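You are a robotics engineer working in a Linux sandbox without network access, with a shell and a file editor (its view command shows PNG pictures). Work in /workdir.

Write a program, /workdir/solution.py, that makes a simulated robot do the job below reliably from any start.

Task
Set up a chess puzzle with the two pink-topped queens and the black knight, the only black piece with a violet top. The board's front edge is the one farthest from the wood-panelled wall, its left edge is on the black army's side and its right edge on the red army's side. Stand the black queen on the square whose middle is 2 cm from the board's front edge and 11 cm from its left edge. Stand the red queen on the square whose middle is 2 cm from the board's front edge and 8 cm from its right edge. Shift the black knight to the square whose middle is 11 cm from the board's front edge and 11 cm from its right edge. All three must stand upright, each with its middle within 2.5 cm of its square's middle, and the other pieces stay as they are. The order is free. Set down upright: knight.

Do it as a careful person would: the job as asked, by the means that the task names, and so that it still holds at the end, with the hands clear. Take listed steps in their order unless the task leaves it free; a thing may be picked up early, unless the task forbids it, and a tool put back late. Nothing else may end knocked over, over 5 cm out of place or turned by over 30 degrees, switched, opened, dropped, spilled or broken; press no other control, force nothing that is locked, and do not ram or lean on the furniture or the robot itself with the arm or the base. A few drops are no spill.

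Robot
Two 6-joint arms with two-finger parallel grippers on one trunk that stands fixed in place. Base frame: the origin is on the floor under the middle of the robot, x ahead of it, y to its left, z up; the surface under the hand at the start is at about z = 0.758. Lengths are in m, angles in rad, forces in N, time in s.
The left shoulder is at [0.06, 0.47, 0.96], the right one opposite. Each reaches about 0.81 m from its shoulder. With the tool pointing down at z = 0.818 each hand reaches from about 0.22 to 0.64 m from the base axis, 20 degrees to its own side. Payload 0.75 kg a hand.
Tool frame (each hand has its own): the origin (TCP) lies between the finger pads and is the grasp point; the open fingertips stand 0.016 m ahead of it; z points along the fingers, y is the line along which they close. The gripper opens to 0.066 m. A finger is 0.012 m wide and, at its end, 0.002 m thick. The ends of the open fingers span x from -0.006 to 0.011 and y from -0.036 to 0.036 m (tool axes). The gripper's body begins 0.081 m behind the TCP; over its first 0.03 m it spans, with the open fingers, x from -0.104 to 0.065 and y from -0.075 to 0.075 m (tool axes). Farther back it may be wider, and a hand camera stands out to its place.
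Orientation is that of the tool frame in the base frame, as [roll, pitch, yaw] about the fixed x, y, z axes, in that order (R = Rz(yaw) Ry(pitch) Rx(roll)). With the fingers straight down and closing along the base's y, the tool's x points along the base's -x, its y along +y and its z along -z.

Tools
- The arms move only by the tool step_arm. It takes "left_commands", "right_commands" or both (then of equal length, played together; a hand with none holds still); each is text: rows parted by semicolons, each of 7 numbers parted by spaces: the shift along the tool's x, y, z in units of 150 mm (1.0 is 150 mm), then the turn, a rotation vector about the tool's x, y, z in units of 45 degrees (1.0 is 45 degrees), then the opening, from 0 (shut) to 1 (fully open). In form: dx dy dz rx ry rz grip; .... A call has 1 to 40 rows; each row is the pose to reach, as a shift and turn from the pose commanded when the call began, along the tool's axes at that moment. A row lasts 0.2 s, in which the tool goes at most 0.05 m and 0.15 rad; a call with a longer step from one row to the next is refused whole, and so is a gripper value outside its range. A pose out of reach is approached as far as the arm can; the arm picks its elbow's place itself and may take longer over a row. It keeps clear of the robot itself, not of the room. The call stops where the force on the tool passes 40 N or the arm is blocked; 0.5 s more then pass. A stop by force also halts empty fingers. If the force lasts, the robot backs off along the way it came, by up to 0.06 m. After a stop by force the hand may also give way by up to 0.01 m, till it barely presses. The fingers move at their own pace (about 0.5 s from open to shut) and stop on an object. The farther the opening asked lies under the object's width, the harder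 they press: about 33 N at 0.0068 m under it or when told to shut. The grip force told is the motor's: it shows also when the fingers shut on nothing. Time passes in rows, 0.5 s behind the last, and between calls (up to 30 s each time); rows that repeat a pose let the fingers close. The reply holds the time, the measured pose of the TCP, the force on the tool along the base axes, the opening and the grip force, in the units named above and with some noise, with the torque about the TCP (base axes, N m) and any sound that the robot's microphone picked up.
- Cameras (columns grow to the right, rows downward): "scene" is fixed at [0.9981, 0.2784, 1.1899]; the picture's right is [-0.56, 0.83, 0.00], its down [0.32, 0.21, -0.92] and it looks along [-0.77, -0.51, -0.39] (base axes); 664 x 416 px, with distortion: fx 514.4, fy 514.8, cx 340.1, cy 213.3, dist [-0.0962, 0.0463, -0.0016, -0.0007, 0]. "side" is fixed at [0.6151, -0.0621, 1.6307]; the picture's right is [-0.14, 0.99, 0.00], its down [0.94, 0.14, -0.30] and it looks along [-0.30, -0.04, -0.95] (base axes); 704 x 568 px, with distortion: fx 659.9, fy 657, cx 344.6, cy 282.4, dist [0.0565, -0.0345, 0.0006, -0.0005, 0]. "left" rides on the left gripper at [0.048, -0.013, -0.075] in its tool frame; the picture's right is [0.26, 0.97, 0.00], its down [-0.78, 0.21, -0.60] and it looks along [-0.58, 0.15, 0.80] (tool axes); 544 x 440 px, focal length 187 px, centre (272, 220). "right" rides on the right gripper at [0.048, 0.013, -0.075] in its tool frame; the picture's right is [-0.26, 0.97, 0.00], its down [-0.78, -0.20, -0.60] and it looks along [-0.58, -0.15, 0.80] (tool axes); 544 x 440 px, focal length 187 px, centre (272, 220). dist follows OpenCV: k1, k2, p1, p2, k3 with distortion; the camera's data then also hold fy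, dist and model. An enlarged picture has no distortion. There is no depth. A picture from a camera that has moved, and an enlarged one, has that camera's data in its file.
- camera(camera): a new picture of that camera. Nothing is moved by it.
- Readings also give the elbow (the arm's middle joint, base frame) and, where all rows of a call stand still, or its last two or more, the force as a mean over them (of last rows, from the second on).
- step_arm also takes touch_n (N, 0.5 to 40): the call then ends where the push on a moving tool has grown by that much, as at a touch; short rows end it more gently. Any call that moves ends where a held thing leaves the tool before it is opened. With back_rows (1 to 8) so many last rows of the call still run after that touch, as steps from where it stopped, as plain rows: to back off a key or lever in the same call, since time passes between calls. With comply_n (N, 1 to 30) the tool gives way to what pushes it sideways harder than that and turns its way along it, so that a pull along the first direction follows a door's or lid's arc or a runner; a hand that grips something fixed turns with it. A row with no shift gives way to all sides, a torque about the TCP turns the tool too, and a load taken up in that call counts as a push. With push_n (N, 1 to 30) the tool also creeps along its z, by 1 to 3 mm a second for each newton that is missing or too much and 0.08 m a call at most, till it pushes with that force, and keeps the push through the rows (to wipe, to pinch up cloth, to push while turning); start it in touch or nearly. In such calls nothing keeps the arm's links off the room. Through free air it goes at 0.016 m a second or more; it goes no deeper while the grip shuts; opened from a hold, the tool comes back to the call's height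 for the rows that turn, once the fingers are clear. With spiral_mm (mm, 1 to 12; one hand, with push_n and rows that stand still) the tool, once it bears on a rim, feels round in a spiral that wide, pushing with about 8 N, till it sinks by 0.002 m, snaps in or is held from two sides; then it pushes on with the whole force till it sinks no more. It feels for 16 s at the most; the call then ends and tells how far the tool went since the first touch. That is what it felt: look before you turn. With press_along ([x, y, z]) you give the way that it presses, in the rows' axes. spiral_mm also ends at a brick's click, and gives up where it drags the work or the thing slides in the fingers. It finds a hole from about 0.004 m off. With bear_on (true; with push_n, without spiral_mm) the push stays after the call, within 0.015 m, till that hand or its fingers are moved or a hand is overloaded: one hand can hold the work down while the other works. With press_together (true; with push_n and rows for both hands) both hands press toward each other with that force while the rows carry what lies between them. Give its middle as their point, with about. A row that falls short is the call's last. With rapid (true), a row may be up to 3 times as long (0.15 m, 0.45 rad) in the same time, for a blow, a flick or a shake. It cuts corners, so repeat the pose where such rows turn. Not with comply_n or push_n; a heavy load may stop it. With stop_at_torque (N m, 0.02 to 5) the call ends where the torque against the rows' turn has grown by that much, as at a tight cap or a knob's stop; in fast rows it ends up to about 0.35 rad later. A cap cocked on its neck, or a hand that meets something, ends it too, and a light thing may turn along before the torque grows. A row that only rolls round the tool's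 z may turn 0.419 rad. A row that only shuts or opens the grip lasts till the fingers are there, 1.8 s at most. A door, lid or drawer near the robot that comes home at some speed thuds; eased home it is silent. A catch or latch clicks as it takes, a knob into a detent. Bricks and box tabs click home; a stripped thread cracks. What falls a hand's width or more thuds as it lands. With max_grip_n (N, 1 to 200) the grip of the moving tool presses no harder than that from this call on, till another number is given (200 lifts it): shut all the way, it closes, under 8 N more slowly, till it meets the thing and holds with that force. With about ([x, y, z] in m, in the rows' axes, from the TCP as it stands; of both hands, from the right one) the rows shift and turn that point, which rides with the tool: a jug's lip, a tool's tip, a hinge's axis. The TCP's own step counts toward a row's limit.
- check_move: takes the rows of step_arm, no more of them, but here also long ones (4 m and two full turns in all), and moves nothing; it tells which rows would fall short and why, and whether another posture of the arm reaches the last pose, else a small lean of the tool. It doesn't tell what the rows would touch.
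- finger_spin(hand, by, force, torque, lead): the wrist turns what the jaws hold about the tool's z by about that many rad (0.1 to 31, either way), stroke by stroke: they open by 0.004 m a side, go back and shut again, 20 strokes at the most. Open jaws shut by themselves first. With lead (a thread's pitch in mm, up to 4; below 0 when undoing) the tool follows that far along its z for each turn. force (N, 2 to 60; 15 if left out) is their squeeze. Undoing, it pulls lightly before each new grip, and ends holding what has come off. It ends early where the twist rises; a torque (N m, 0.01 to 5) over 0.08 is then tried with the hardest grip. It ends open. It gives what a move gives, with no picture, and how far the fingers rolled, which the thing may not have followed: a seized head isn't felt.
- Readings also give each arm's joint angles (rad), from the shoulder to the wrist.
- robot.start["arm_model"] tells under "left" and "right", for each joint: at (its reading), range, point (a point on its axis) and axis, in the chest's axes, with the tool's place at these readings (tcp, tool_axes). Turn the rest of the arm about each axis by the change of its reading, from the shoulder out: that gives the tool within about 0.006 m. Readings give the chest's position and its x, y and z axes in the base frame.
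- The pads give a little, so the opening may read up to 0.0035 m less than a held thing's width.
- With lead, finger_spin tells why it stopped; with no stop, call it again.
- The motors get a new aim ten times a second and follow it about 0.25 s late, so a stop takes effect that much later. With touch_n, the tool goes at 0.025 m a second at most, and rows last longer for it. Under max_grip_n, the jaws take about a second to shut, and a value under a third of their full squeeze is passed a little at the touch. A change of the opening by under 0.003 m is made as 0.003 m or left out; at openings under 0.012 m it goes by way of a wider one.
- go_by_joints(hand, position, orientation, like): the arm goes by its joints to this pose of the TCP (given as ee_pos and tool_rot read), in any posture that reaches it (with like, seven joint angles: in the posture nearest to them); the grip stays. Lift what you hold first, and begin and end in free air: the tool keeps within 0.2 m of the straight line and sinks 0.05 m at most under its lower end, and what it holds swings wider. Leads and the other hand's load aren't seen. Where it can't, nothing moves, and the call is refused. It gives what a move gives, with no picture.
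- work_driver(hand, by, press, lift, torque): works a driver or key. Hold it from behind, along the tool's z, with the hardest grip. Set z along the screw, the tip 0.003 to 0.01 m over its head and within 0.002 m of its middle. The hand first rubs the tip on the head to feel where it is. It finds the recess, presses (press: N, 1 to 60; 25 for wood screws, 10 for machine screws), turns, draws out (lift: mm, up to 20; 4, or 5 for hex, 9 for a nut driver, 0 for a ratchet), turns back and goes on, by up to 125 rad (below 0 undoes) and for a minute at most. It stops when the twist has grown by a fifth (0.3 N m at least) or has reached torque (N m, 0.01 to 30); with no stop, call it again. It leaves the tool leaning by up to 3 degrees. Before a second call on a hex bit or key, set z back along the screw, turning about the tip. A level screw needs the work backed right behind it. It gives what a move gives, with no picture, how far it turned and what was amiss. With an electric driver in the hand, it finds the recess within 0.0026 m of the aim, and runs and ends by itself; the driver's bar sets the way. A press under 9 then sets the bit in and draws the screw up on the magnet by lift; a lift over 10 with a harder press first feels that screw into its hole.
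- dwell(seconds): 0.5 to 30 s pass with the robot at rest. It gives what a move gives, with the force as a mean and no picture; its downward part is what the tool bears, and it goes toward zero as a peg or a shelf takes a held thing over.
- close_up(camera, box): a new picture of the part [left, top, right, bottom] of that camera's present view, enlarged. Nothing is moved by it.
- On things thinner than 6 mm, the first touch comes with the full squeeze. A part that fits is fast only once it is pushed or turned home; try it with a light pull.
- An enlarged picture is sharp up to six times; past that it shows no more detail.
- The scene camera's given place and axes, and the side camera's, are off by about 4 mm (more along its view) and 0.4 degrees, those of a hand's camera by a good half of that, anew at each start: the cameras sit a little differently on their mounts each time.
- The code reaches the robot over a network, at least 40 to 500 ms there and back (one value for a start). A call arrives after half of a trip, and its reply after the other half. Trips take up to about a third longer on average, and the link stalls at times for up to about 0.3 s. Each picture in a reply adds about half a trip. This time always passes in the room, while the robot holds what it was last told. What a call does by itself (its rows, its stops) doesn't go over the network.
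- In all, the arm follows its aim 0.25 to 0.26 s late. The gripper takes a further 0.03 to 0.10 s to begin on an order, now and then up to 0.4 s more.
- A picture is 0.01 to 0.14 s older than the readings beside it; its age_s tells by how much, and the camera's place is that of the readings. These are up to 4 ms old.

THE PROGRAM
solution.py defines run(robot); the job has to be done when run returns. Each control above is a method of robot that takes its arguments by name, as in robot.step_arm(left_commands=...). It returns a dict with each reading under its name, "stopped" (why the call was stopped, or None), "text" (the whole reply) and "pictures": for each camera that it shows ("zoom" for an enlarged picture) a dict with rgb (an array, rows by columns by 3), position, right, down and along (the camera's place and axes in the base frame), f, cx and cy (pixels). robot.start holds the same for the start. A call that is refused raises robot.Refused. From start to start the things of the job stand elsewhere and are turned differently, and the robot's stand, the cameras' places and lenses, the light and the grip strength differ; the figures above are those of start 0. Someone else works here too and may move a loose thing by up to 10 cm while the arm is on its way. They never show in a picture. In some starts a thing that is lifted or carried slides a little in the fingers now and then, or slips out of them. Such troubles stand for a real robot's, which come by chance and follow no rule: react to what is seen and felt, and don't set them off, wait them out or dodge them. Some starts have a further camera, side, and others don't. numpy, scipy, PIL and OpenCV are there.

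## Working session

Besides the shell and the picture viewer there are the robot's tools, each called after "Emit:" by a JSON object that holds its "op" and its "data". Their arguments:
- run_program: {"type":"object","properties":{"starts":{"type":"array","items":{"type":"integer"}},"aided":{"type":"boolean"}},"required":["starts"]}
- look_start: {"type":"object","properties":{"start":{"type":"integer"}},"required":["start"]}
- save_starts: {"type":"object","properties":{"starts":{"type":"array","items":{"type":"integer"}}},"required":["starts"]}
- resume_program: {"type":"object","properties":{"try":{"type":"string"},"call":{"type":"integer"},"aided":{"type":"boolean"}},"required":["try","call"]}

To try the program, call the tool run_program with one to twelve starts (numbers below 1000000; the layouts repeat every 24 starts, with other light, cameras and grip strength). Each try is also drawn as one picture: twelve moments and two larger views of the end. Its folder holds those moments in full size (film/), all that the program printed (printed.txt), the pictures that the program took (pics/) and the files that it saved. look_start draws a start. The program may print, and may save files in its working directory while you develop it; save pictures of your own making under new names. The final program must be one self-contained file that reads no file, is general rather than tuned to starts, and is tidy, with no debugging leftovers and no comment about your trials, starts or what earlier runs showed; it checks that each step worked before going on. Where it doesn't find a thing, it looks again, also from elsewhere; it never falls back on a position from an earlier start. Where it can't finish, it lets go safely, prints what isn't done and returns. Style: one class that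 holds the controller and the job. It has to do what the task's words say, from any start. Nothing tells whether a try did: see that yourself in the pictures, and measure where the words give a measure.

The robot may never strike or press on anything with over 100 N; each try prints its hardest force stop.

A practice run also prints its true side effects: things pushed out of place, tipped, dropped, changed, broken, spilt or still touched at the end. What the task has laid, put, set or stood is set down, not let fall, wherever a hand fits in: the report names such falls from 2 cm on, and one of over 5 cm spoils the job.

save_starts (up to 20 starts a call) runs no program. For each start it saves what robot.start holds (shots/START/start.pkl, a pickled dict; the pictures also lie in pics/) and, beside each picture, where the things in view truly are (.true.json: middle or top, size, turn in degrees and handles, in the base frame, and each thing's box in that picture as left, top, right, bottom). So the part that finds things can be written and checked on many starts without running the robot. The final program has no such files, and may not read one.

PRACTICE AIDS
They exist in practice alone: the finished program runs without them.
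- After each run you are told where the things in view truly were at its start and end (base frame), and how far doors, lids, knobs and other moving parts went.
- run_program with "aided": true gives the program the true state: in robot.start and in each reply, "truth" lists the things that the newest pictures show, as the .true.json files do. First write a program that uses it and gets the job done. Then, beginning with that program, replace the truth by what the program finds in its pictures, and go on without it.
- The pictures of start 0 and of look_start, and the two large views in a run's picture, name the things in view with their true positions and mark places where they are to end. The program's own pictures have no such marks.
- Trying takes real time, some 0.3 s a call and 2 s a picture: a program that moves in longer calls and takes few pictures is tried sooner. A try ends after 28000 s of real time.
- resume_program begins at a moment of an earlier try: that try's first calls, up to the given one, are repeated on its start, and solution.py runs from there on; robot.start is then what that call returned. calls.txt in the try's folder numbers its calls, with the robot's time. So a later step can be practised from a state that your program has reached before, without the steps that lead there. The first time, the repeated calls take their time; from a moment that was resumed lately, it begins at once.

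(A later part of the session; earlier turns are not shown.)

```bash
cd /workdir; mkdir -p dev view; cat > dev/common.py <<'E'
import pickle, json, numpy as np, cv2, os
def load(s): return pickle.load(open(f'/workdir/shots/{s}/start.pkl','rb'))
def truth(s):
    out={}
    for c in ['scene','side','left','right']:
        p=f'/workdir/shots/{s}/pics/000_{c}.true.json'
        if not os.path.exists(p): continue
        for t in json.load(open(p))['things']:
            k=(t['name'],tuple(t.get('centre',t.get('top'))))
            out.setdefault(k,dict(t,cams=[]))['cams'].append(c)
    return list(out.values())
def montage(ims,cols,path,size=None):
    h=max(i.shape[0] for i in ims); w=max(i.shape[1] for i in ims)
    rows=(len(ims)+cols-1)//cols
    M=np.zeros((rows*h,cols*w,3),np.uint8)
    for k,i in enumerate(ims):
        M[k//cols*h:k//cols*h+i.shape[0],k%cols*w:k%cols*w+i.shape[1]]=i
    cv2.imwrite(path,M[...,::-1])
E
python3 - <<'E'
import sys; sys.path.insert(0,'dev')
from common import *
for s in range(26):
    d=load(s); T=truth(s)
    print(s, list(d['pictures']), 'L',d['left_ee_pos'],'R',d['right_ee_pos'], 'scene',d['pictures']['scene']['position'],d['pictures']['scene']['rgb'].shape, d['pictures']['scene']['f'], d['chest position'])
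    for t in T:
        if any(w in t['name'] for w in['queen','square','board','knight']) or 'chess' not in t['name']:
            print('    ',t['name'],t.get('centre',t.get('top')),t['size'],t['yaw'],t.get('tilt'),t.get('foot_top_z'))
montage([load(s)['pictures']['scene']['rgb'] for s in range(0,12)],3,'view/m0.png')
montage([load(s)['pictures']['scene']['rgb'] for s in range(12,24)],3,'view/m1.png')
E
```

```text
0 ['scene', 'right', 'left', 'side'] L [0.2842, 0.0594, 1.0634] R [0.3517, -0.2262, 1.0616] scene [0.9981 0.2784 1.1899] (416, 664, 3) 514.4 [0.0001, -0.0002, 0.9602]
     chess knight [0.639, -0.147, 0.798] [0.021, 0.02, 0.04] -123.0 0 [0.778, 0.818]
     chess square e5 [0.615, -0.213, 0.778] [0.008, 0.008] -135.0 None None
     chess queen [0.494, 0.024, 0.763] [0.021, 0.018, 0.046] -170.0 0 [0.74, 0.786]
     chess square h4 [0.577, -0.13, 0.778] [0.008, 0.008] -135.0 None None
     chess queen [0.407, -0.047, 0.763] [0.021, 0.018, 0.046] 144.0 0 [0.74, 0.786]
     chess square h6 [0.536, -0.174, 0.778] [0.008, 0.008] -135.0 None None
     chess knight [0.516, -0.237, 0.798] [0.021, 0.02, 0.04] -105.0 0 [0.778, 0.819]
     chess board [0.593, -0.257, 0.769] [0.124, 0.247, 0.021] -135.0 0 [0.758, 0.779]
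1 ['scene', 'right', 'left', 'side'] L [0.3473, 0.0664, 0.9619] R [0.3506, -0.2276, 1.0395] scene [1.0619 0.1648 1.1452] (416, 664, 3) 514.4 [0.0001, 0.0, 0.9599]
     chess knight [0.603, -0.182, 0.798] [0.021, 0.02, 0.04] -123.0 0 [0.778, 0.818]
     chess square e5 [0.58, -0.249, 0.778] [0.008, 0.008] -135.0 None None
     chess queen [0.486, 0.008, 0.763] [0.021, 0.018, 0.046] -58.0 0 [0.74, 0.786]
     chess square h4 [0.541, -0.165, 0.778] [0.008, 0.008] -135.0 None None
     chess queen [0.386, -0.068, 0.763] [0.021, 0.018, 0.046] -52.0 0 [0.74, 0.786]
     chess square h6 [0.501, -0.209, 0.778] [0.008, 0.008] -135.0 None None
     chess knight [0.48, -0.272, 0.798] [0.021, 0.02, 0.04] -105.0 0 [0.778, 0.819]
     chess board [0.558, -0.292, 0.769] [0.124, 0.247, 0.021] -135.0 0 [0.758, 0.779]
2 ['scene', 'right', 'left', 'side'] L [0.3529, 0.0249, 0.9851] R [0.3848, -0.2796, 1.0015] scene [ 1.0828 -0.0934  1.1697] (416, 664, 3) 514.4 [0.0001, -0.0002, 0.9602]
     chess knight [0.603, -0.182, 0.798] [0.021, 0.02, 0.04] -123.0 0 [0.778, 0.818]
     chess square e5 [0.58, -0.249, 0.778] [0.008, 0.008] -135.0 None None
     chess queen [0.476, -0.037, 0.763] [0.021, 0.018, 0.046] -54.0 0 [0.74, 0.786]
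     chess square h4 [0.541, -0.166, 0.778] [0.008, 0.008] -135.0 None None
     chess queen [0.38, -0.11, 0.763] [0.021, 0.018, 0.046] 141.0 0 [0.74, 0.786]
     chess square h6 [0.501, -0.209, 0.778] [0.008, 0.008] -135.0 None None
     chess knight [0.48, -0.272, 0.798] [0.021, 0.02, 0.04] -105.0 0 [0.778, 0.819]
     chess board [0.558, -0.293, 0.769] [0.124, 0.247, 0.021] -135.0 0 [0.758, 0.779]
3 ['scene', 'right', 'left', 'side'] L [0.3526, 0.0305, 0.976] R [0.3511, -0.2811, 1.0289] scene [0.1904 0.5932 1.0919] (416, 664, 3) 514.4 [-0.0001, 0.0001, 0.9601]
     chess knight [0.603, -0.182, 0.798] [0.021, 0.02, 0.04] -123.0 0 [0.778, 0.818]
     chess square e5 [0.58, -0.249, 0.778] [0.008, 0.008] -135.0 None None
     chess queen [0.45, 0.015, 0.763] [0.021, 0.018, 0.046] -177.0 0 [0.74, 0.786]
     chess square h4 [0.541, -0.166, 0.778] [0.008, 0.008] -135.0 None None
     chess queen [0.393, -0.064, 0.763] [0.021, 0.018, 0.046] 151.0 0 [0.74, 0.786]
     chess square h6 [0.501, -0.209, 0.778] [0.008, 0.008] -135.0 None None
     chess knight [0.48, -0.272, 0.798] [0.021, 0.02, 0.04] -105.0 0 [0.778, 0.819]
     chess board [0.558, -0.293, 0.769] [0.124, 0.247, 0.021] -135.0 0 [0.758, 0.779]
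4 ['scene', 'right', 'left', 'side'] L [0.2854, 0.0516, 1.0574] R [0.3935, -0.2596, 1.0614] scene [1.0926 0.1864 1.1269] (416, 664, 3) 514.4 [0.0001, -0.0001, 0.9601]
     chess knight [0.639, -0.147, 0.798] [0.021, 0.02, 0.04] -123.0 0 [0.778, 0.818]
     chess square e5 [0.615, -0.213, 0.778] [0.008, 0.008] -135.0 None None
     chess queen [0.488, 0.042, 0.763] [0.021, 0.018, 0.046] -160.0 0 [0.74, 0.786]
     chess square h4 [0.577, -0.13, 0.778] [0.008, 0.008] -135.0 None None
     chess queen [0.365, -0.057, 0.763] [0.021, 0.018, 0.046] -174.0 0 [0.74, 0.786]
     chess square h6 [0.536, -0.174, 0.778] [0.008, 0.008] -135.0 None None
     chess knight [0.516, -0.237, 0.798] [0.021, 0.02, 0.04] -105.0 0 [0.778, 0.819]
5 ['scene', 'right', 'left', 'side'] L [0.3321, 0.124, 1.0502] R [0.3607, -0.2114, 0.9987] scene [1.0504 0.2685 1.1931] (416, 664, 3) 514.4 [-0.0, -0.0002, 0.9599]
     chess knight [0.671, -0.13, 0.798] [0.021, 0.02, 0.04] 29.0 0 [0.778, 0.818]
     chess square e5 [0.651, -0.178, 0.778] [0.008, 0.008] -135.0 None None
     chess queen [0.54, 0.059, 0.763] [0.021, 0.018, 0.046] 178.0 0 [0.74, 0.786]
     chess square h4 [0.612, -0.095, 0.778] [0.008, 0.008] -135.0 None None
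     chess queen [0.43, -0.037, 0.763] [0.021, 0.018, 0.046] 65.0 0 [0.74, 0.786]
     chess square h6 [0.572, -0.138, 0.778] [0.008, 0.008] -135.0 None None
     chess knight [0.551, -0.202, 0.798] [0.021, 0.02, 0.04] -105.0 0 [0.778, 0.819]
     chess board [0.628, -0.222, 0.769] [0.124, 0.247, 0.021] -135.0 0 [0.758, 0.779]
6 ['scene', 'right', 'left', 'side'] L [0.3538, 0.0131, 0.9766] R [0.3502, -0.2287, 1.0586] scene [1.0905 0.0747 1.0728] (416, 664, 3) 514.4 [0.0, -0.0002, 0.96]
     chess knight [0.595, -0.199, 0.798] [0.021, 0.02, 0.04] 106.0 0 [0.778, 0.818]
     chess square e5 [0.58, -0.249, 0.778] [0.008, 0.008] -135.0 None None
     chess queen [0.452, 0.004, 0.763] [0.021, 0.018, 0.046] -38.0 0 [0.74, 0.786]
     chess square h4 [0.541, -0.165, 0.778] [0.008, 0.008] -135.0 None None
     chess queen [0.386, -0.062, 0.763] [0.021, 0.018, 0.046] -120.0 0 [0.74, 0.786]
     chess square h6 [0.501, -0.209, 0.778] [0.008, 0.008] -135.0 None None
     chess knight [0.48, -0.272, 0.798] [0.021, 0.02, 0.04] -105.0 0 [0.778, 0.819]
7 ['scene', 'right', 'left', 'side'] L [0.3384, 0.1038, 1.0012] R [0.4689, -0.3689, 0.9742] scene [ 1.109  -0.0067  1.1276] (416, 664, 3) 514.4 [-0.0002, -0.0, 0.9598]
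     chess knight [0.639, -0.147, 0.798] [0.021, 0.02, 0.04] -123.0 0 [0.778, 0.818]
     chess square e5 [0.615, -0.213, 0.778] [0.008, 0.008] -135.0 None None
     chess queen [0.483, 0.028, 0.763] [0.021, 0.018, 0.046] -178.0 0 [0.74, 0.786]
     chess square h4 [0.577, -0.13, 0.778] [0.008, 0.008] -135.0 None None
     chess queen [0.424, -0.03, 0.763] [0.021, 0.018, 0.046] -42.0 0 [0.74, 0.786]
     chess square h6 [0.536, -0.174, 0.778] [0.008, 0.008] -135.0 None None
     chess knight [0.516, -0.237, 0.798] [0.021, 0.02, 0.04] -105.0 0 [0.778, 0.819]
     chess knight [0.618, -0.334, 0.798] [0.021, 0.02, 0.04] -77.0 0 [0.778, 0.819]
8 ['scene', 'right', 'left', 'side'] L [0.347, 0.0691, 0.9671] R [0.3961, -0.3435, 1.0563] scene [1.0055 0.2133 1.113 ] (416, 664, 3) 514.4 [0.0001, -0.0002, 0.96]
     chess knight [0.603, -0.182, 0.798] [0.021, 0.02, 0.04] -123.0 0 [0.778, 0.818]
     chess square e5 [0.58, -0.249, 0.778] [0.008, 0.008] -135.0 None None
     chess queen [0.458, -0.013, 0.763] [0.021, 0.018, 0.046] 45.0 0 [0.74, 0.786]
     chess square h4 [0.541, -0.166, 0.778] [0.008, 0.008] -135.0 None None
     chess queen [0.373, -0.079, 0.763] [0.021, 0.018, 0.046] 38.0 0 [0.74, 0.786]
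     chess square h6 [0.501, -0.209, 0.778] [0.008, 0.008] -135.0 None None
     chess knight [0.48, -0.272, 0.798] [0.021, 0.02, 0.04] -105.0 0 [0.778, 0.819]
     chess knight [0.582, -0.369, 0.798] [0.021, 0.02, 0.04] -77.0 0 [0.778, 0.819]
9 ['scene', 'right', 'left', 'side'] L [0.3503, 0.0506, 1.0316] R [0.453, -0.3884, 0.9903] scene [0.8516 0.4327 1.2251] (416, 664, 3) 514.4 [-0.0, -0.0, 0.96]
     chess knight [0.639, -0.147, 0.798] [0.021, 0.02, 0.04] -123.0 0 [0.778, 0.818]
     chess square e5 [0.615, -0.213, 0.778] [0.008, 0.008] -135.0 None None
     chess queen [0.534, 0.021, 0.763] [0.021, 0.018, 0.046] 172.0 0 [0.74, 0.786]
     chess square h4 [0.577, -0.13, 0.778] [0.008, 0.008] -135.0 None None
     chess queen [0.395, -0.09, 0.763] [0.021, 0.018, 0.046] 87.0 0 [0.74, 0.786]
     chess square h6 [0.536, -0.174, 0.778] [0.008, 0.008] -135.0 None None
     chess knight [0.516, -0.237, 0.798] [0.021, 0.02, 0.04] -105.0 0 [0.778, 0.819]
     chess knight [0.618, -0.334, 0.798] [0.021, 0.02, 0.04] -77.0 0 [0.778, 0.819]
10 ['scene', 'right', 'left', 'side'] L [0.3519, 0.0438, 1.0357] R [0.35, -0.2301, 1.0446] scene [0.5118 0.6431 1.0778] (416, 664, 3) 514.4 [-0.0001, 0.0, 0.9601]
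     chess knight [0.639, -0.147, 0.798] [0.021, 0.02, 0.04] -123.0 0 [0.778, 0.818]
     chess square e5 [0.615, -0.213, 0.778] [0.008, 0.008] -135.0 None None
     chess queen [0.476, 0.045, 0.763] [0.021, 0.018, 0.046] -118.0 0 [0.74, 0.786]
     chess square h4 [0.577, -0.13, 0.778] [0.008, 0.008] -135.0 None None
     chess queen [0.368, -0.081, 0.763] [0.021, 0.018, 0.046] 166.0 0 [0.74, 0.786]
     chess square h6 [0.536, -0.174, 0.778] [0.008, 0.008] -135.0 None None
     chess knight [0.516, -0.237, 0.798] [0.021, 0.02, 0.04] -105.0 0 [0.778, 0.819]
     chess board [0.593, -0.257, 0.769] [0.124, 0.247, 0.021] -135.0 0 [0.758, 0.779]
11 ['scene', 'right', 'left', 'side'] L [0.3469, 0.0712, 1.0339] R [0.4333, -0.4152, 1.0364] scene [0.8719 0.4087 1.1889] (416, 664, 3) 514.4 [-0.0, -0.0001, 0.9601]
     chess knight [0.603, -0.182, 0.798] [0.021, 0.02, 0.04] -123.0 0 [0.778, 0.818]
     chess square e5 [0.58, -0.249, 0.778] [0.008, 0.008] -135.0 None None
     chess queen [0.48, 0.006, 0.763] [0.021, 0.018, 0.046] -116.0 0 [0.74, 0.786]
     chess square h4 [0.541, -0.166, 0.778] [0.008, 0.008] -135.0 None None
     chess queen [0.361, -0.106, 0.763] [0.021, 0.018, 0.046] -44.0 0 [0.74, 0.786]
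     chess square h6 [0.501, -0.209, 0.778] [0.008, 0.008] -135.0 None None
     chess knight [0.48, -0.272, 0.798] [0.021, 0.02, 0.04] -105.0 0 [0.778, 0.819]
     chess knight [0.582, -0.369, 0.798] [0.021, 0.02, 0.04] -77.0 0 [0.778, 0.819]
12 ['scene', 'right', 'left', 'side'] L [0.3473, 0.0687, 1.0042] R [0.4426, -0.3796, 1.0117] scene [1.0179 0.7681 1.2246] (416, 664, 3) 514.4 [0.0001, 0.0, 0.9599]
     chess knight [0.622, -0.156, 0.798] [0.021, 0.02, 0.04] 79.0 0 [0.778, 0.818]
     chess square e5 [0.615, -0.213, 0.778] [0.008, 0.008] -135.0 None None
     chess queen [0.516, 0.034, 0.763] [0.021, 0.018, 0.046] 54.0 0 [0.74, 0.786]
     chess square h4 [0.577, -0.13, 0.778] [0.008, 0.008] -135.0 None None
     chess queen [0.387, -0.107, 0.763] [0.021, 0.018, 0.046] -179.0 0 [0.74, 0.786]
     chess square h6 [0.536, -0.174, 0.778] [0.008, 0.008] -135.0 None None
     chess knight [0.516, -0.237, 0.798] [0.021, 0.02, 0.04] -105.0 0 [0.778, 0.819]
     chess knight [0.618, -0.334, 0.798] [0.021, 0.02, 0.04] -77.0 0 [0.778, 0.819]
13 ['scene', 'right', 'left', 'side'] L [0.2797, 0.0777, 1.0551] R [0.4174, -0.3119, 0.992] scene [0.8619 0.4096 1.2138] (416, 664, 3) 514.4 [-0.0001, -0.0001, 0.9597]
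     chess knight [0.639, -0.147, 0.798] [0.021, 0.02, 0.04] -123.0 0 [0.778, 0.818]
     chess square e5 [0.615, -0.213, 0.778] [0.008, 0.008] -135.0 None None
     chess queen [0.479, 0.031, 0.763] [0.021, 0.018, 0.046] 116.0 0 [0.74, 0.786]
     chess square h4 [0.577, -0.13, 0.778] [0.008, 0.008] -135.0 None None
     chess queen [0.433, -0.033, 0.763] [0.021, 0.018, 0.046] 67.0 0 [0.74, 0.786]
     chess square h6 [0.536, -0.174, 0.778] [0.008, 0.008] -135.0 None None
     chess knight [0.516, -0.237, 0.798] [0.021, 0.02, 0.04] -105.0 0 [0.778, 0.819]
     chess knight [0.618, -0.334, 0.798] [0.021, 0.02, 0.04] -77.0 0 [0.778, 0.819]
14 ['scene', 'right', 'left', 'side'] L [0.3443, 0.081, 0.9729] R [0.4413, -0.2983, 1.0221] scene [0.5302 0.6236 1.0626] (416, 664, 3) 514.4 [0.0001, -0.0, 0.9599]
     chess knight [0.622, -0.152, 0.798] [0.021, 0.02, 0.04] 102.0 0 [0.778, 0.818]
     chess square e5 [0.615, -0.213, 0.778] [0.008, 0.008] -135.0 None None
     chess queen [0.509, 0.004, 0.763] [0.021, 0.018, 0.046] -56.0 0 [0.74, 0.786]
     chess square h4 [0.577, -0.13, 0.778] [0.008, 0.008] -135.0 None None
     chess queen [0.39, -0.098, 0.763] [0.021, 0.018, 0.046] 62.0 0 [0.74, 0.786]
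     chess square h6 [0.536, -0.174, 0.778] [0.008, 0.008] -135.0 None None
     chess knight [0.516, -0.237, 0.798] [0.021, 0.02, 0.04] -105.0 0 [0.778, 0.819]
     chess knight [0.618, -0.334, 0.798] [0.021, 0.02, 0.04] -77.0 0 [0.778, 0.819]
15 ['scene', 'right', 'left', 'side'] L [0.352, 0.0384, 0.9955] R [0.3707, -0.3527, 1.0372] scene [1.0605 0.003  1.1372] (416, 664, 3) 514.4 [-0.0, -0.0, 0.9601]
     chess knight [0.603, -0.182, 0.798] [0.021, 0.02, 0.04] -123.0 0 [0.778, 0.818]
     chess square e5 [0.58, -0.249, 0.778] [0.008, 0.008] -135.0 None None
     chess queen [0.466, -0.028, 0.763] [0.021, 0.018, 0.046] 38.0 0 [0.74, 0.786]
     chess square h4 [0.541, -0.166, 0.778] [0.008, 0.008] -135.0 None None
     chess queen [0.354, -0.146, 0.763] [0.021, 0.018, 0.046] 61.0 0 [0.74, 0.786]
     chess square h6 [0.501, -0.209, 0.778] [0.008, 0.008] -135.0 None None
     chess knight [0.48, -0.272, 0.798] [0.021, 0.02, 0.04] -105.0 0 [0.778, 0.819]
     chess knight [0.582, -0.369, 0.798] [0.021, 0.02, 0.04] -77.0 0 [0.778, 0.819]
16 ['scene', 'right', 'left', 'side'] L [0.3482, 0.0654, 1.0275] R [0.4581, -0.3408, 1.0202] scene [0.6279 0.6348 1.0933] (416, 664, 3) 514.4 [0.0, -0.0002, 0.96]
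     chess knight [0.639, -0.147, 0.798] [0.021, 0.02, 0.04] -123.0 0 [0.778, 0.818]
     chess square e5 [0.615, -0.213, 0.778] [0.008, 0.008] -135.0 None None
     chess queen [0.504, 0.059, 0.763] [0.021, 0.018, 0.046] 130.0 0 [0.74, 0.786]
     chess square h4 [0.577, -0.13, 0.778] [0.008, 0.008] -135.0 None None
     chess queen [0.362, -0.083, 0.763] [0.021, 0.018, 0.046] 79.0 0 [0.74, 0.786]
     chess square h6 [0.536, -0.174, 0.778] [0.008, 0.008] -135.0 None None
     chess knight [0.516, -0.237, 0.798] [0.021, 0.02, 0.04] -105.0 0 [0.778, 0.819]
     chess knight [0.618, -0.334, 0.798] [0.021, 0.02, 0.04] -77.0 0 [0.778, 0.819]
17 ['scene', 'right', 'left', 'side'] L [0.3466, 0.0715, 1.0033] R [0.4034, -0.3573, 0.9743] scene [0.9865 0.2302 1.1396] (416, 664, 3) 514.4 [-0.0001, 0.0001, 0.9602]
     chess knight [0.599, -0.202, 0.798] [0.021, 0.02, 0.04] -58.0 0 [0.778, 0.818]
     chess square e5 [0.58, -0.249, 0.778] [0.008, 0.008] -135.0 None None
     chess queen [0.453, -0.005, 0.763] [0.021, 0.018, 0.046] -8.0 0 [0.74, 0.786]
     chess square h4 [0.541, -0.166, 0.778] [0.008, 0.008] -135.0 None None
     chess queen [0.373, -0.092, 0.763] [0.021, 0.018, 0.046] -87.0 0 [0.74, 0.786]
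     chess square h6 [0.501, -0.209, 0.778] [0.008, 0.008] -135.0 None None
     chess knight [0.48, -0.272, 0.798] [0.021, 0.02, 0.04] -105.0 0 [0.778, 0.819]
     chess knight [0.582, -0.369, 0.798] [0.021, 0.02, 0.04] -77.0 0 [0.778, 0.819]
18 ['scene', 'right', 'left', 'side'] L [0.3456, 0.0771, 1.0153] R [0.4478, -0.3709, 1.0357] scene [0.6188 0.5926 1.0624] (416, 664, 3) 514.4 [0.0, -0.0, 0.96]
     chess knight [0.603, -0.182, 0.798] [0.021, 0.02, 0.04] -123.0 0 [0.778, 0.818]
     chess square e5 [0.58, -0.249, 0.778] [0.008, 0.008] -135.0 None None
     chess queen [0.46, 0.007, 0.763] [0.021, 0.018, 0.046] 157.0 0 [0.74, 0.786]
     chess square h4 [0.541, -0.165, 0.778] [0.008, 0.008] -135.0 None None
     chess queen [0.368, -0.079, 0.763] [0.021, 0.018, 0.046] 19.0 0 [0.74, 0.786]
     chess square h6 [0.501, -0.209, 0.778] [0.008, 0.008] -135.0 None None
     chess knight [0.48, -0.272, 0.798] [0.021, 0.02, 0.04] -105.0 0 [0.778, 0.819]
     chess knight [0.582, -0.369, 0.798] [0.021, 0.02, 0.04] -77.0 0 [0.778, 0.819]
19 ['scene', 'right', 'left', 'side'] L [0.2844, 0.0576, 1.0576] R [0.4065, -0.2389, 0.9654] scene [0.5658 0.6561 1.038 ] (416, 664, 3) 514.4 [0.0001, 0.0002, 0.9599]
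     chess knight [0.639, -0.147, 0.798] [0.021, 0.02, 0.04] -123.0 0 [0.778, 0.818]
     chess square e5 [0.615, -0.213, 0.778] [0.008, 0.008] -135.0 None None
     chess queen [0.517, 0.04, 0.763] [0.021, 0.018, 0.046] 156.0 0 [0.74, 0.786]
     chess square h4 [0.577, -0.13, 0.778] [0.008, 0.008] -135.0 None None
     chess queen [0.375, -0.083, 0.763] [0.021, 0.018, 0.046] -151.0 0 [0.74, 0.786]
     chess square h6 [0.536, -0.174, 0.778] [0.008, 0.008] -135.0 None None
     chess knight [0.516, -0.237, 0.798] [0.021, 0.02, 0.04] -105.0 0 [0.778, 0.819]
     chess board [0.593, -0.257, 0.769] [0.124, 0.247, 0.021] -135.0 0 [0.758, 0.779]
20 ['scene', 'right', 'left', 'side'] L [0.3507, 0.0508, 1.0362] R [0.3892, -0.2307, 1.0114] scene [0.6908 0.9598 1.0832] (416, 664, 3) 514.4 [0.0, -0.0001, 0.96]
     chess knight [0.639, -0.147, 0.798] [0.021, 0.02, 0.04] -123.0 0 [0.778, 0.818]
     chess square e5 [0.615, -0.213, 0.778] [0.008, 0.008] -135.0 None None
     chess queen [0.482, 0.033, 0.763] [0.021, 0.018, 0.046] -54.0 0 [0.74, 0.786]
     chess square h4 [0.577, -0.13, 0.778] [0.008, 0.008] -135.0 None None
     chess queen [0.423, -0.031, 0.763] [0.021, 0.018, 0.046] 69.0 0 [0.74, 0.786]
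     chess square h6 [0.536, -0.174, 0.778] [0.008, 0.008] -135.0 None None
     chess knight [0.516, -0.237, 0.798] [0.021, 0.02, 0.04] -105.0 0 [0.778, 0.819]
     chess board [0.593, -0.257, 0.769] [0.124, 0.247, 0.021] -135.0 0 [0.758, 0.779]
21 ['scene', 'right', 'left', 'side'] L [0.3486, 0.0592, 0.9588] R [0.3631, -0.327, 1.0033] scene [1.0617 0.0121 1.1408] (416, 664, 3) 514.4 [-0.0, -0.0001, 0.9601]
     chess knight [0.603, -0.182, 0.798] [0.021, 0.02, 0.04] -123.0 0 [0.778, 0.818]
     chess square e5 [0.58, -0.249, 0.778] [0.008, 0.008] -135.0 None None
     chess queen [0.467, -0.012, 0.763] [0.021, 0.018, 0.046] -31.0 0 [0.74, 0.786]
     chess square h4 [0.541, -0.166, 0.778] [0.008, 0.008] -135.0 None None
     chess queen [0.414, -0.073, 0.763] [0.021, 0.018, 0.046] -127.0 0 [0.74, 0.786]
     chess square h6 [0.501, -0.209, 0.778] [0.008, 0.008] -135.0 None None
     chess knight [0.48, -0.272, 0.798] [0.021, 0.02, 0.04] -105.0 0 [0.778, 0.819]
     chess knight [0.582, -0.369, 0.798] [0.021, 0.02, 0.04] -77.0 0 [0.778, 0.819]
22 ['scene', 'right', 'left', 'side'] L [0.3489, 0.0598, 0.9609] R [0.3754, -0.3104, 1.0453] scene [0.8777 0.4095 1.2214] (416, 664, 3) 514.4 [0.0, -0.0001, 0.9599]
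     chess knight [0.639, -0.147, 0.798] [0.021, 0.02, 0.04] -123.0 0 [0.778, 0.818]
     chess square e5 [0.615, -0.213, 0.778] [0.008, 0.008] -135.0 None None
     chess queen [0.491, 0.048, 0.763] [0.021, 0.018, 0.046] -43.0 0 [0.74, 0.786]
     chess square h4 [0.577, -0.13, 0.778] [0.008, 0.008] -135.0 None None
     chess queen [0.366, -0.054, 0.763] [0.021, 0.018, 0.046] 152.0 0 [0.74, 0.786]
     chess square h6 [0.536, -0.174, 0.778] [0.008, 0.008] -135.0 None None
     chess knight [0.516, -0.237, 0.798] [0.021, 0.02, 0.04] -105.0 0 [0.778, 0.819]
     chess knight [0.618, -0.334, 0.798] [0.021, 0.02, 0.04] -77.0 0 [0.778, 0.819]
23 ['scene', 'right', 'left', 'side'] L [0.3431, 0.0854, 0.9686] R [0.3523, -0.2253, 1.0675] scene [1.028  0.2621 1.1735] (416, 664, 3) 514.4 [0.0001, 0.0001, 0.9601]
     chess knight [0.639, -0.147, 0.798] [0.021, 0.02, 0.04] -123.0 0 [0.778, 0.818]
     chess square e5 [0.615, -0.213, 0.778] [0.008, 0.008] -135.0 None None
     chess queen [0.498, 0.048, 0.763] [0.021, 0.018, 0.046] -129.0 0 [0.74, 0.786]
     chess square h4 [0.577, -0.13, 0.778] [0.008, 0.008] -135.0 None None
     chess queen [0.393, -0.082, 0.763] [0.021, 0.018, 0.046] 66.0 0 [0.74, 0.786]
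     chess square h6 [0.536, -0.174, 0.778] [0.008, 0.008] -135.0 None None
     chess knight [0.516, -0.237, 0.798] [0.021, 0.02, 0.04] -105.0 0 [0.778, 0.819]
24 ['scene', 'right', 'left', 'side'] L [0.3486, 0.0654, 1.0289] R [0.3561, -0.2197, 1.0621] scene [0.5131 0.6408 1.0525] (416, 664, 3) 514.4 [0.0, 0.0, 0.96]
     chess knight [0.639, -0.147, 0.798] [0.021, 0.02, 0.04] -123.0 0 [0.778, 0.818]
     chess square e5 [0.615, -0.213, 0.778] [0.008, 0.008] -135.0 None None
     chess queen [0.494, 0.024, 0.763] [0.021, 0.018, 0.046] -170.0 0 [0.74, 0.786]
     chess square h4 [0.577, -0.13, 0.778] [0.008, 0.008] -135.0 None None
     chess queen [0.407, -0.047, 0.763] [0.021, 0.018, 0.046] 144.0 0 [0.74, 0.786]
     chess square h6 [0.536, -0.174, 0.778] [0.008, 0.008] -135.0 None None
     chess knight [0.516, -0.237, 0.798] [0.021, 0.02, 0.04] -105.0 0 [0.778, 0.819]
     chess board [0.593, -0.257, 0.769] [0.124, 0.247, 0.021] -135.0 0 [0.758, 0.779]
25 ['scene', 'right', 'left', 'side'] L [0.3537, 0.0151, 0.9981] R [0.4312, -0.3523, 1.0378] scene [0.7188 0.5133 1.1719] (416, 664, 3) 514.4 [-0.0, 0.0001, 0.9598]
     chess knight [0.603, -0.182, 0.798] [0.021, 0.02, 0.04] -123.0 0 [0.778, 0.818]
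     chess square e5 [0.58, -0.249, 0.778] [0.008, 0.008] -135.0 None None
     chess queen [0.486, 0.008, 0.763] [0.021, 0.018, 0.046] -58.0 0 [0.74, 0.786]
     chess square h4 [0.541, -0.166, 0.778] [0.008, 0.008] -135.0 None None
     chess queen [0.386, -0.068, 0.763] [0.021, 0.018, 0.046] -52.0 0 [0.74, 0.786]
     chess square h6 [0.501, -0.209, 0.778] [0.008, 0.008] -135.0 None None
     chess knight [0.48, -0.272, 0.798] [0.021, 0.02, 0.04] -105.0 0 [0.778, 0.819]
     chess knight [0.582, -0.369, 0.798] [0.021, 0.02, 0.04] -77.0 0 [0.778, 0.819]
```

View /workdir/view/m0.png

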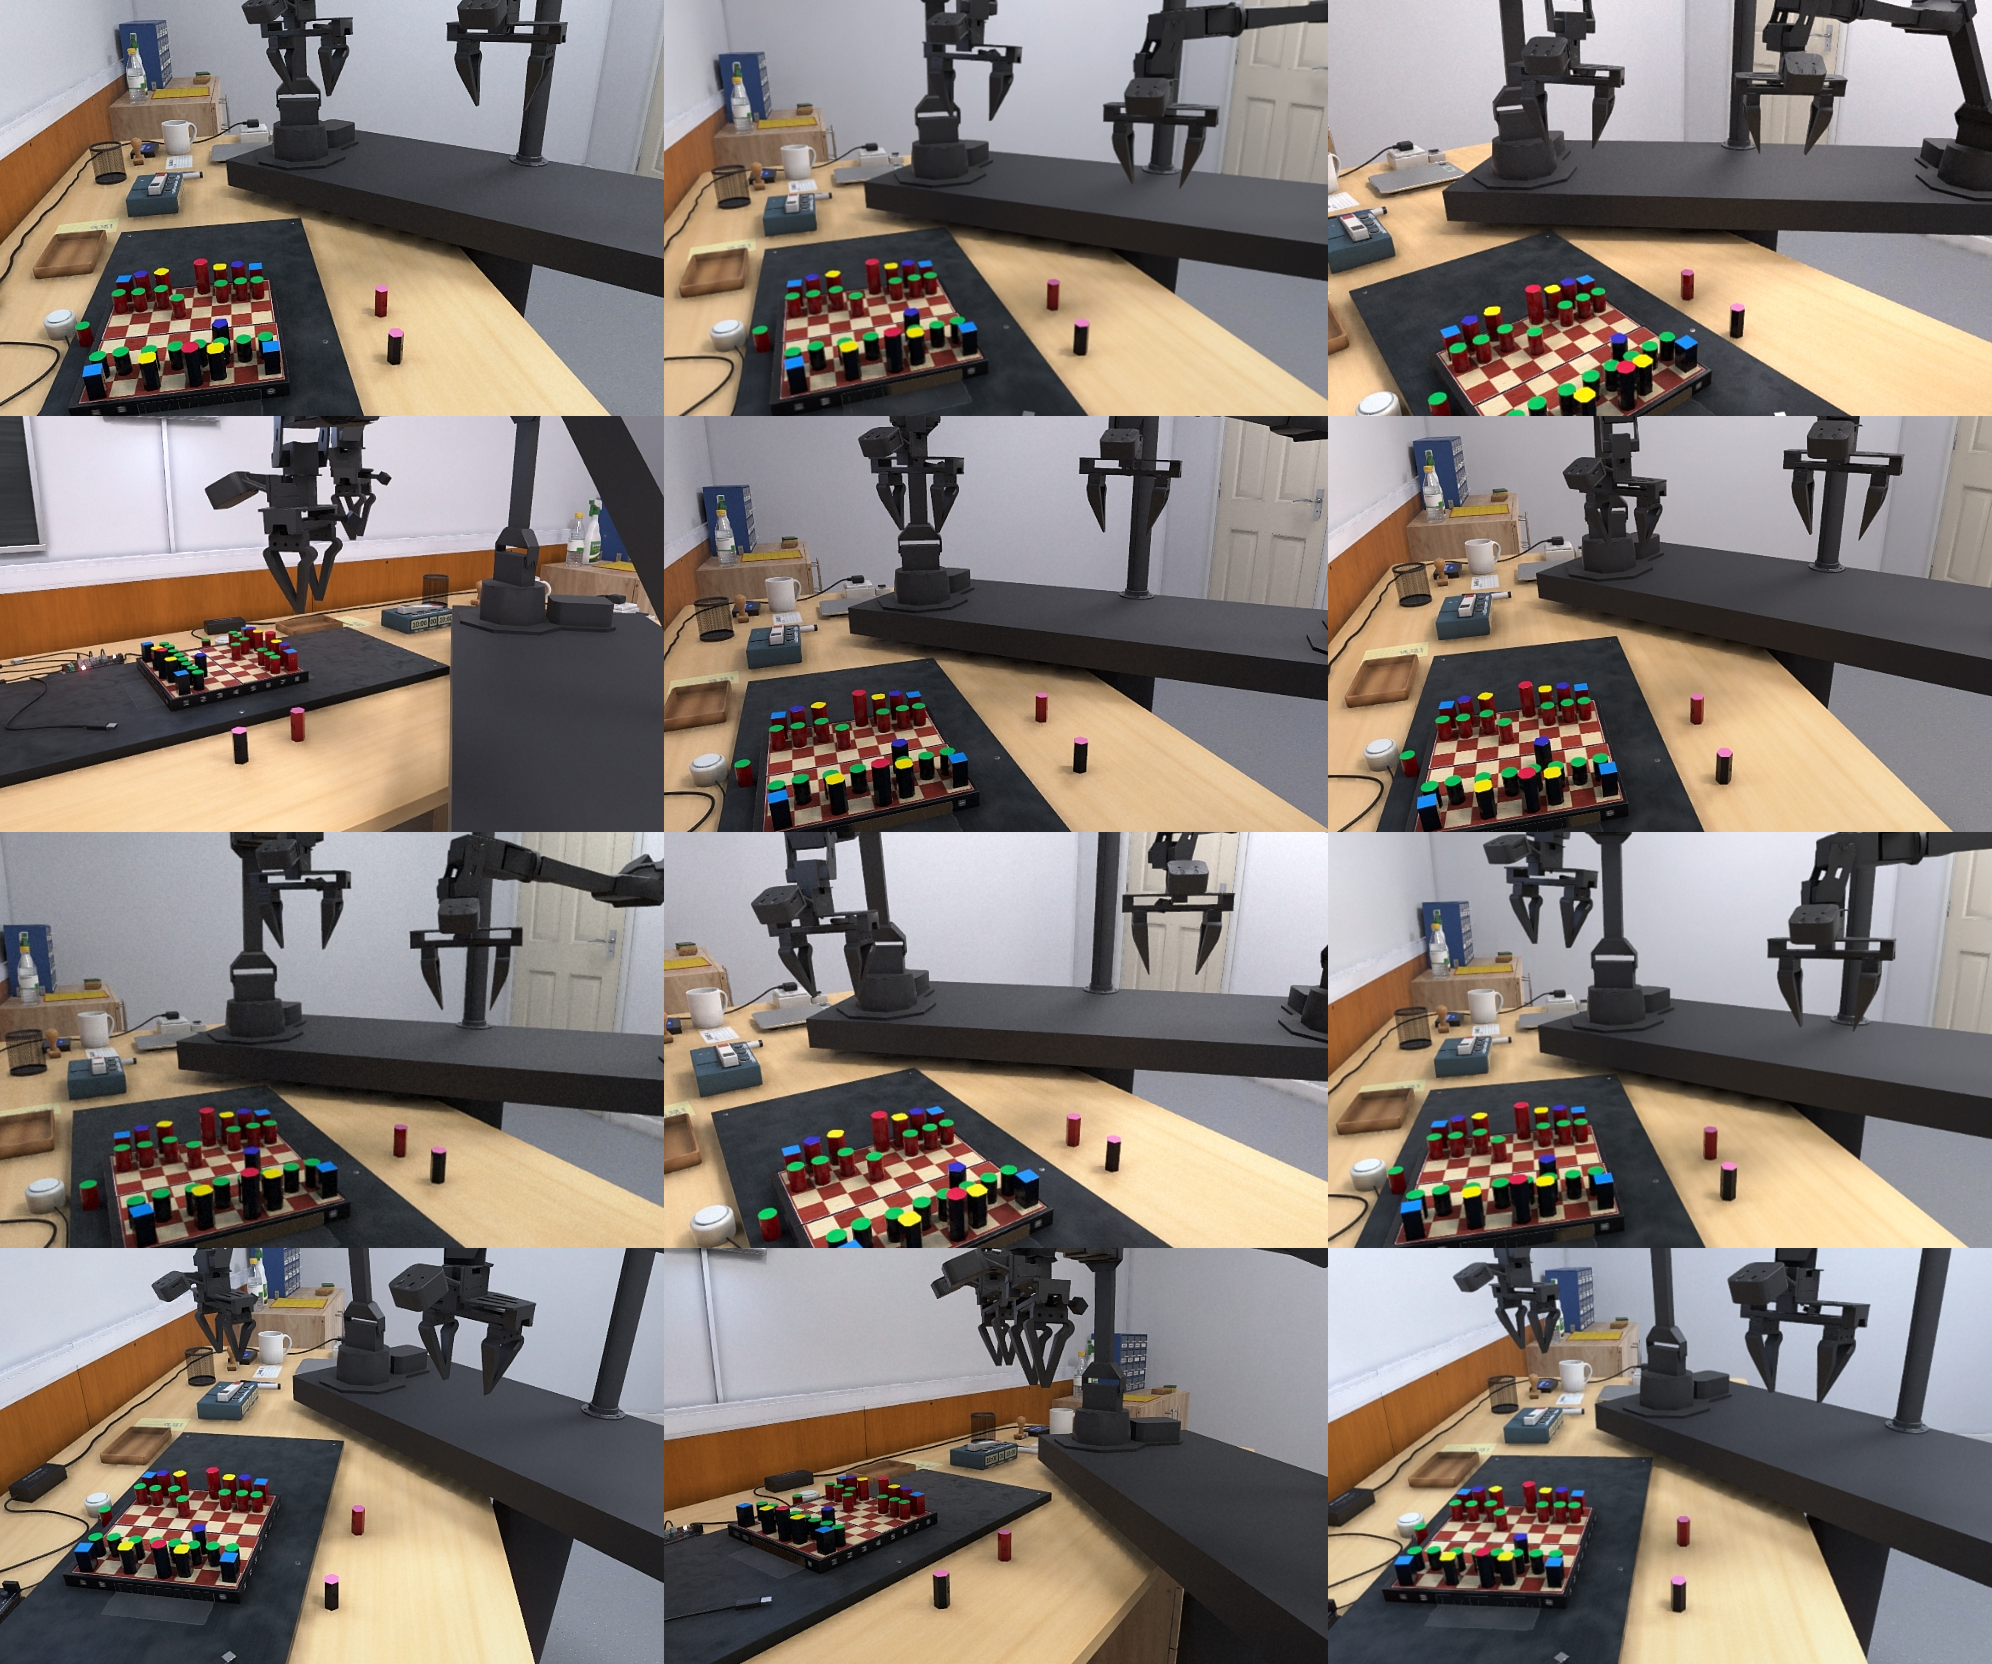

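```bash
cd /workdir; python3 - <<'E'
import sys; sys.path.insert(0,'dev')
from common import *
montage([load(s)['pictures']['side']['rgb'] for s in range(0,12)],4,'view/m2.png')
for s in range(40):
    d=load(s); p=d['pictures']
    print(s,list(p), p['side']['position'],p['side']['f'],p['side']['rgb'].shape,p['right']['f'],p['right']['rgb'].shape)
E
```

```text
0 ['scene', 'right', 'left', 'side'] [ 0.6151 -0.0621  1.6307] 659.9 (568, 704, 3) 187.0 (440, 544, 3)
1 ['scene', 'right', 'left', 'side'] [0.4304 0.0737 1.6451] 686.3 (568, 704, 3) 187.0 (440, 544, 3)
2 ['scene', 'right', 'left', 'side'] [ 0.3753 -0.0531  1.6531] 675.2 (568, 704, 3) 187.0 (440, 544, 3)
3 ['scene', 'right', 'left', 'side'] [ 0.6658 -0.0257  1.6004] 768.7 (568, 704, 3) 187.0 (440, 544, 3)
4 ['scene', 'right', 'left', 'side'] [ 0.1922 -0.0909  1.6541] 584.9 (568, 704, 3) 187.0 (440, 544, 3)
5 ['scene', 'right', 'left', 'side'] [ 0.4093 -0.1079  1.6609] 688.8 (568, 704, 3) 187.0 (440, 544, 3)
6 ['scene', 'right', 'left', 'side'] [ 0.4069 -0.1489  1.6565] 518.1 (568, 704, 3) 187.0 (440, 544, 3)
7 ['scene', 'right', 'left', 'side'] [ 0.3874 -0.026   1.6561] 768.7 (568, 704, 3) 187.0 (440, 544, 3)
8 ['scene', 'right', 'left', 'side'] [ 0.2229 -0.2001  1.6401] 766.4 (568, 704, 3) 187.0 (440, 544, 3)
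9 ['scene', 'right', 'left', 'side'] [ 0.0135 -0.1503  1.9442] 768.7 (568, 704, 3) 187.0 (440, 544, 3)
10 ['scene', 'right', 'left', 'side'] [ 0.4242 -0.1539  1.6701] 512.7 (568, 704, 3) 187.0 (440, 544, 3)
11 ['scene', 'right', 'left', 'side'] [ 0.2377 -0.0503  1.6744] 574.2 (568, 704, 3) 187.0 (440, 544, 3)
12 ['scene', 'right', 'left', 'side'] [ 0.1575 -0.1342  1.6258] 594.2 (568, 704, 3) 187.0 (440, 544, 3)
13 ['scene', 'right', 'left', 'side'] [ 0.3225 -0.2786  1.6289] 687.3 (568, 704, 3) 187.0 (440, 544, 3)
14 ['scene', 'right', 'left', 'side'] [ 0.6914 -0.1149  1.6116] 641.3 (568, 704, 3) 187.0 (440, 544, 3)
15 ['scene', 'right', 'left', 'side'] [ 0.2893 -0.2004  1.6498] 747.5 (568, 704, 3) 187.0 (440, 544, 3)
16 ['scene', 'right', 'left', 'side'] [ 0.4183 -0.1594  1.6847] 638.2 (568, 704, 3) 187.0 (440, 544, 3)
17 ['scene', 'right', 'left', 'side'] [ 0.1754 -0.016   1.6246] 555.4 (568, 704, 3) 187.0 (440, 544, 3)
18 ['scene', 'right', 'left', 'side'] [ 0.1516 -0.1683  1.6297] 677.0 (568, 704, 3) 187.0 (440, 544, 3)
19 ['scene', 'right', 'left', 'side'] [ 0.6076 -0.23    1.6426] 629.8 (568, 704, 3) 187.0 (440, 544, 3)
20 ['scene', 'right', 'left', 'side'] [ 0.3674 -0.0978  1.6525] 719.1 (568, 704, 3) 187.0 (440, 544, 3)
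21 ['scene', 'right', 'left', 'side'] [ 0.158  -0.2201  1.6119] 768.7 (568, 704, 3) 187.0 (440, 544, 3)
22 ['scene', 'right', 'left', 'side'] [ 0.5721 -0.2328  1.64  ] 610.7 (568, 704, 3) 187.0 (440, 544, 3)
23 ['scene', 'right', 'left', 'side'] [ 0.5421 -0.138   1.6516] 555.5 (568, 704, 3) 187.0 (440, 544, 3)
24 ['scene', 'right', 'left', 'side'] [ 0.3829 -0.0125  1.6567] 768.7 (568, 704, 3) 187.0 (440, 544, 3)
25 ['scene', 'right', 'left', 'side'] [ 0.4056 -0.2786  1.6359] 768.7 (568, 704, 3) 187.0 (440, 544, 3)
26 ['scene', 'right', 'left', 'side'] [ 0.3273 -0.1146  1.6515] 660.9 (568, 704, 3) 187.0 (440, 544, 3)
27 ['scene', 'right', 'left', 'side'] [ 0.5911 -0.276   1.6084] 599.7 (568, 704, 3) 187.0 (440, 544, 3)
28 ['scene', 'right', 'left', 'side'] [ 0.2206 -0.1686  1.6556] 768.7 (568, 704, 3) 187.0 (440, 544, 3)
29 ['scene', 'right', 'left', 'side'] [ 0.6491 -0.1798  1.6265] 621.6 (568, 704, 3) 187.0 (440, 544, 3)
30 ['scene', 'right', 'left', 'side'] [ 0.2414 -0.1479  1.6493] 768.7 (568, 704, 3) 187.0 (440, 544, 3)
31 ['scene', 'right', 'left', 'side'] [ 0.4847 -0.1129  1.6524] 548.0 (568, 704, 3) 187.0 (440, 544, 3)
32 ['scene', 'right', 'left', 'side'] [ 0.5752 -0.1456  1.6317] 636.4 (568, 704, 3) 187.0 (440, 544, 3)
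33 ['scene', 'right', 'left', 'side'] [ 0.4798 -0.2886  1.6416] 768.7 (568, 704, 3) 187.0 (440, 544, 3)
34 ['scene', 'right', 'left', 'side'] [ 0.6439 -0.2503  1.6134] 601.1 (568, 704, 3) 187.0 (440, 544, 3)
35 ['scene', 'right', 'left', 'side'] [ 0.5083 -0.3569  1.6154] 646.3 (568, 704, 3) 187.0 (440, 544, 3)
36 ['scene', 'right', 'left', 'side'] [ 0.6436 -0.1217  1.6353] 610.2 (568, 704, 3) 187.0 (440, 544, 3)
37 ['scene', 'right', 'left', 'side'] [ 0.349  -0.1305  1.6602] 725.7 (568, 704, 3) 187.0 (440, 544, 3)
38 ['scene', 'right', 'left', 'side'] [ 0.3403 -0.1187  1.6608] 642.0 (568, 704, 3) 187.0 (440, 544, 3)
39 ['scene', 'right', 'left', 'side'] [ 0.5613 -0.1687  1.6382] 582.7 (568, 704, 3) 187.0 (440, 544, 3)
```

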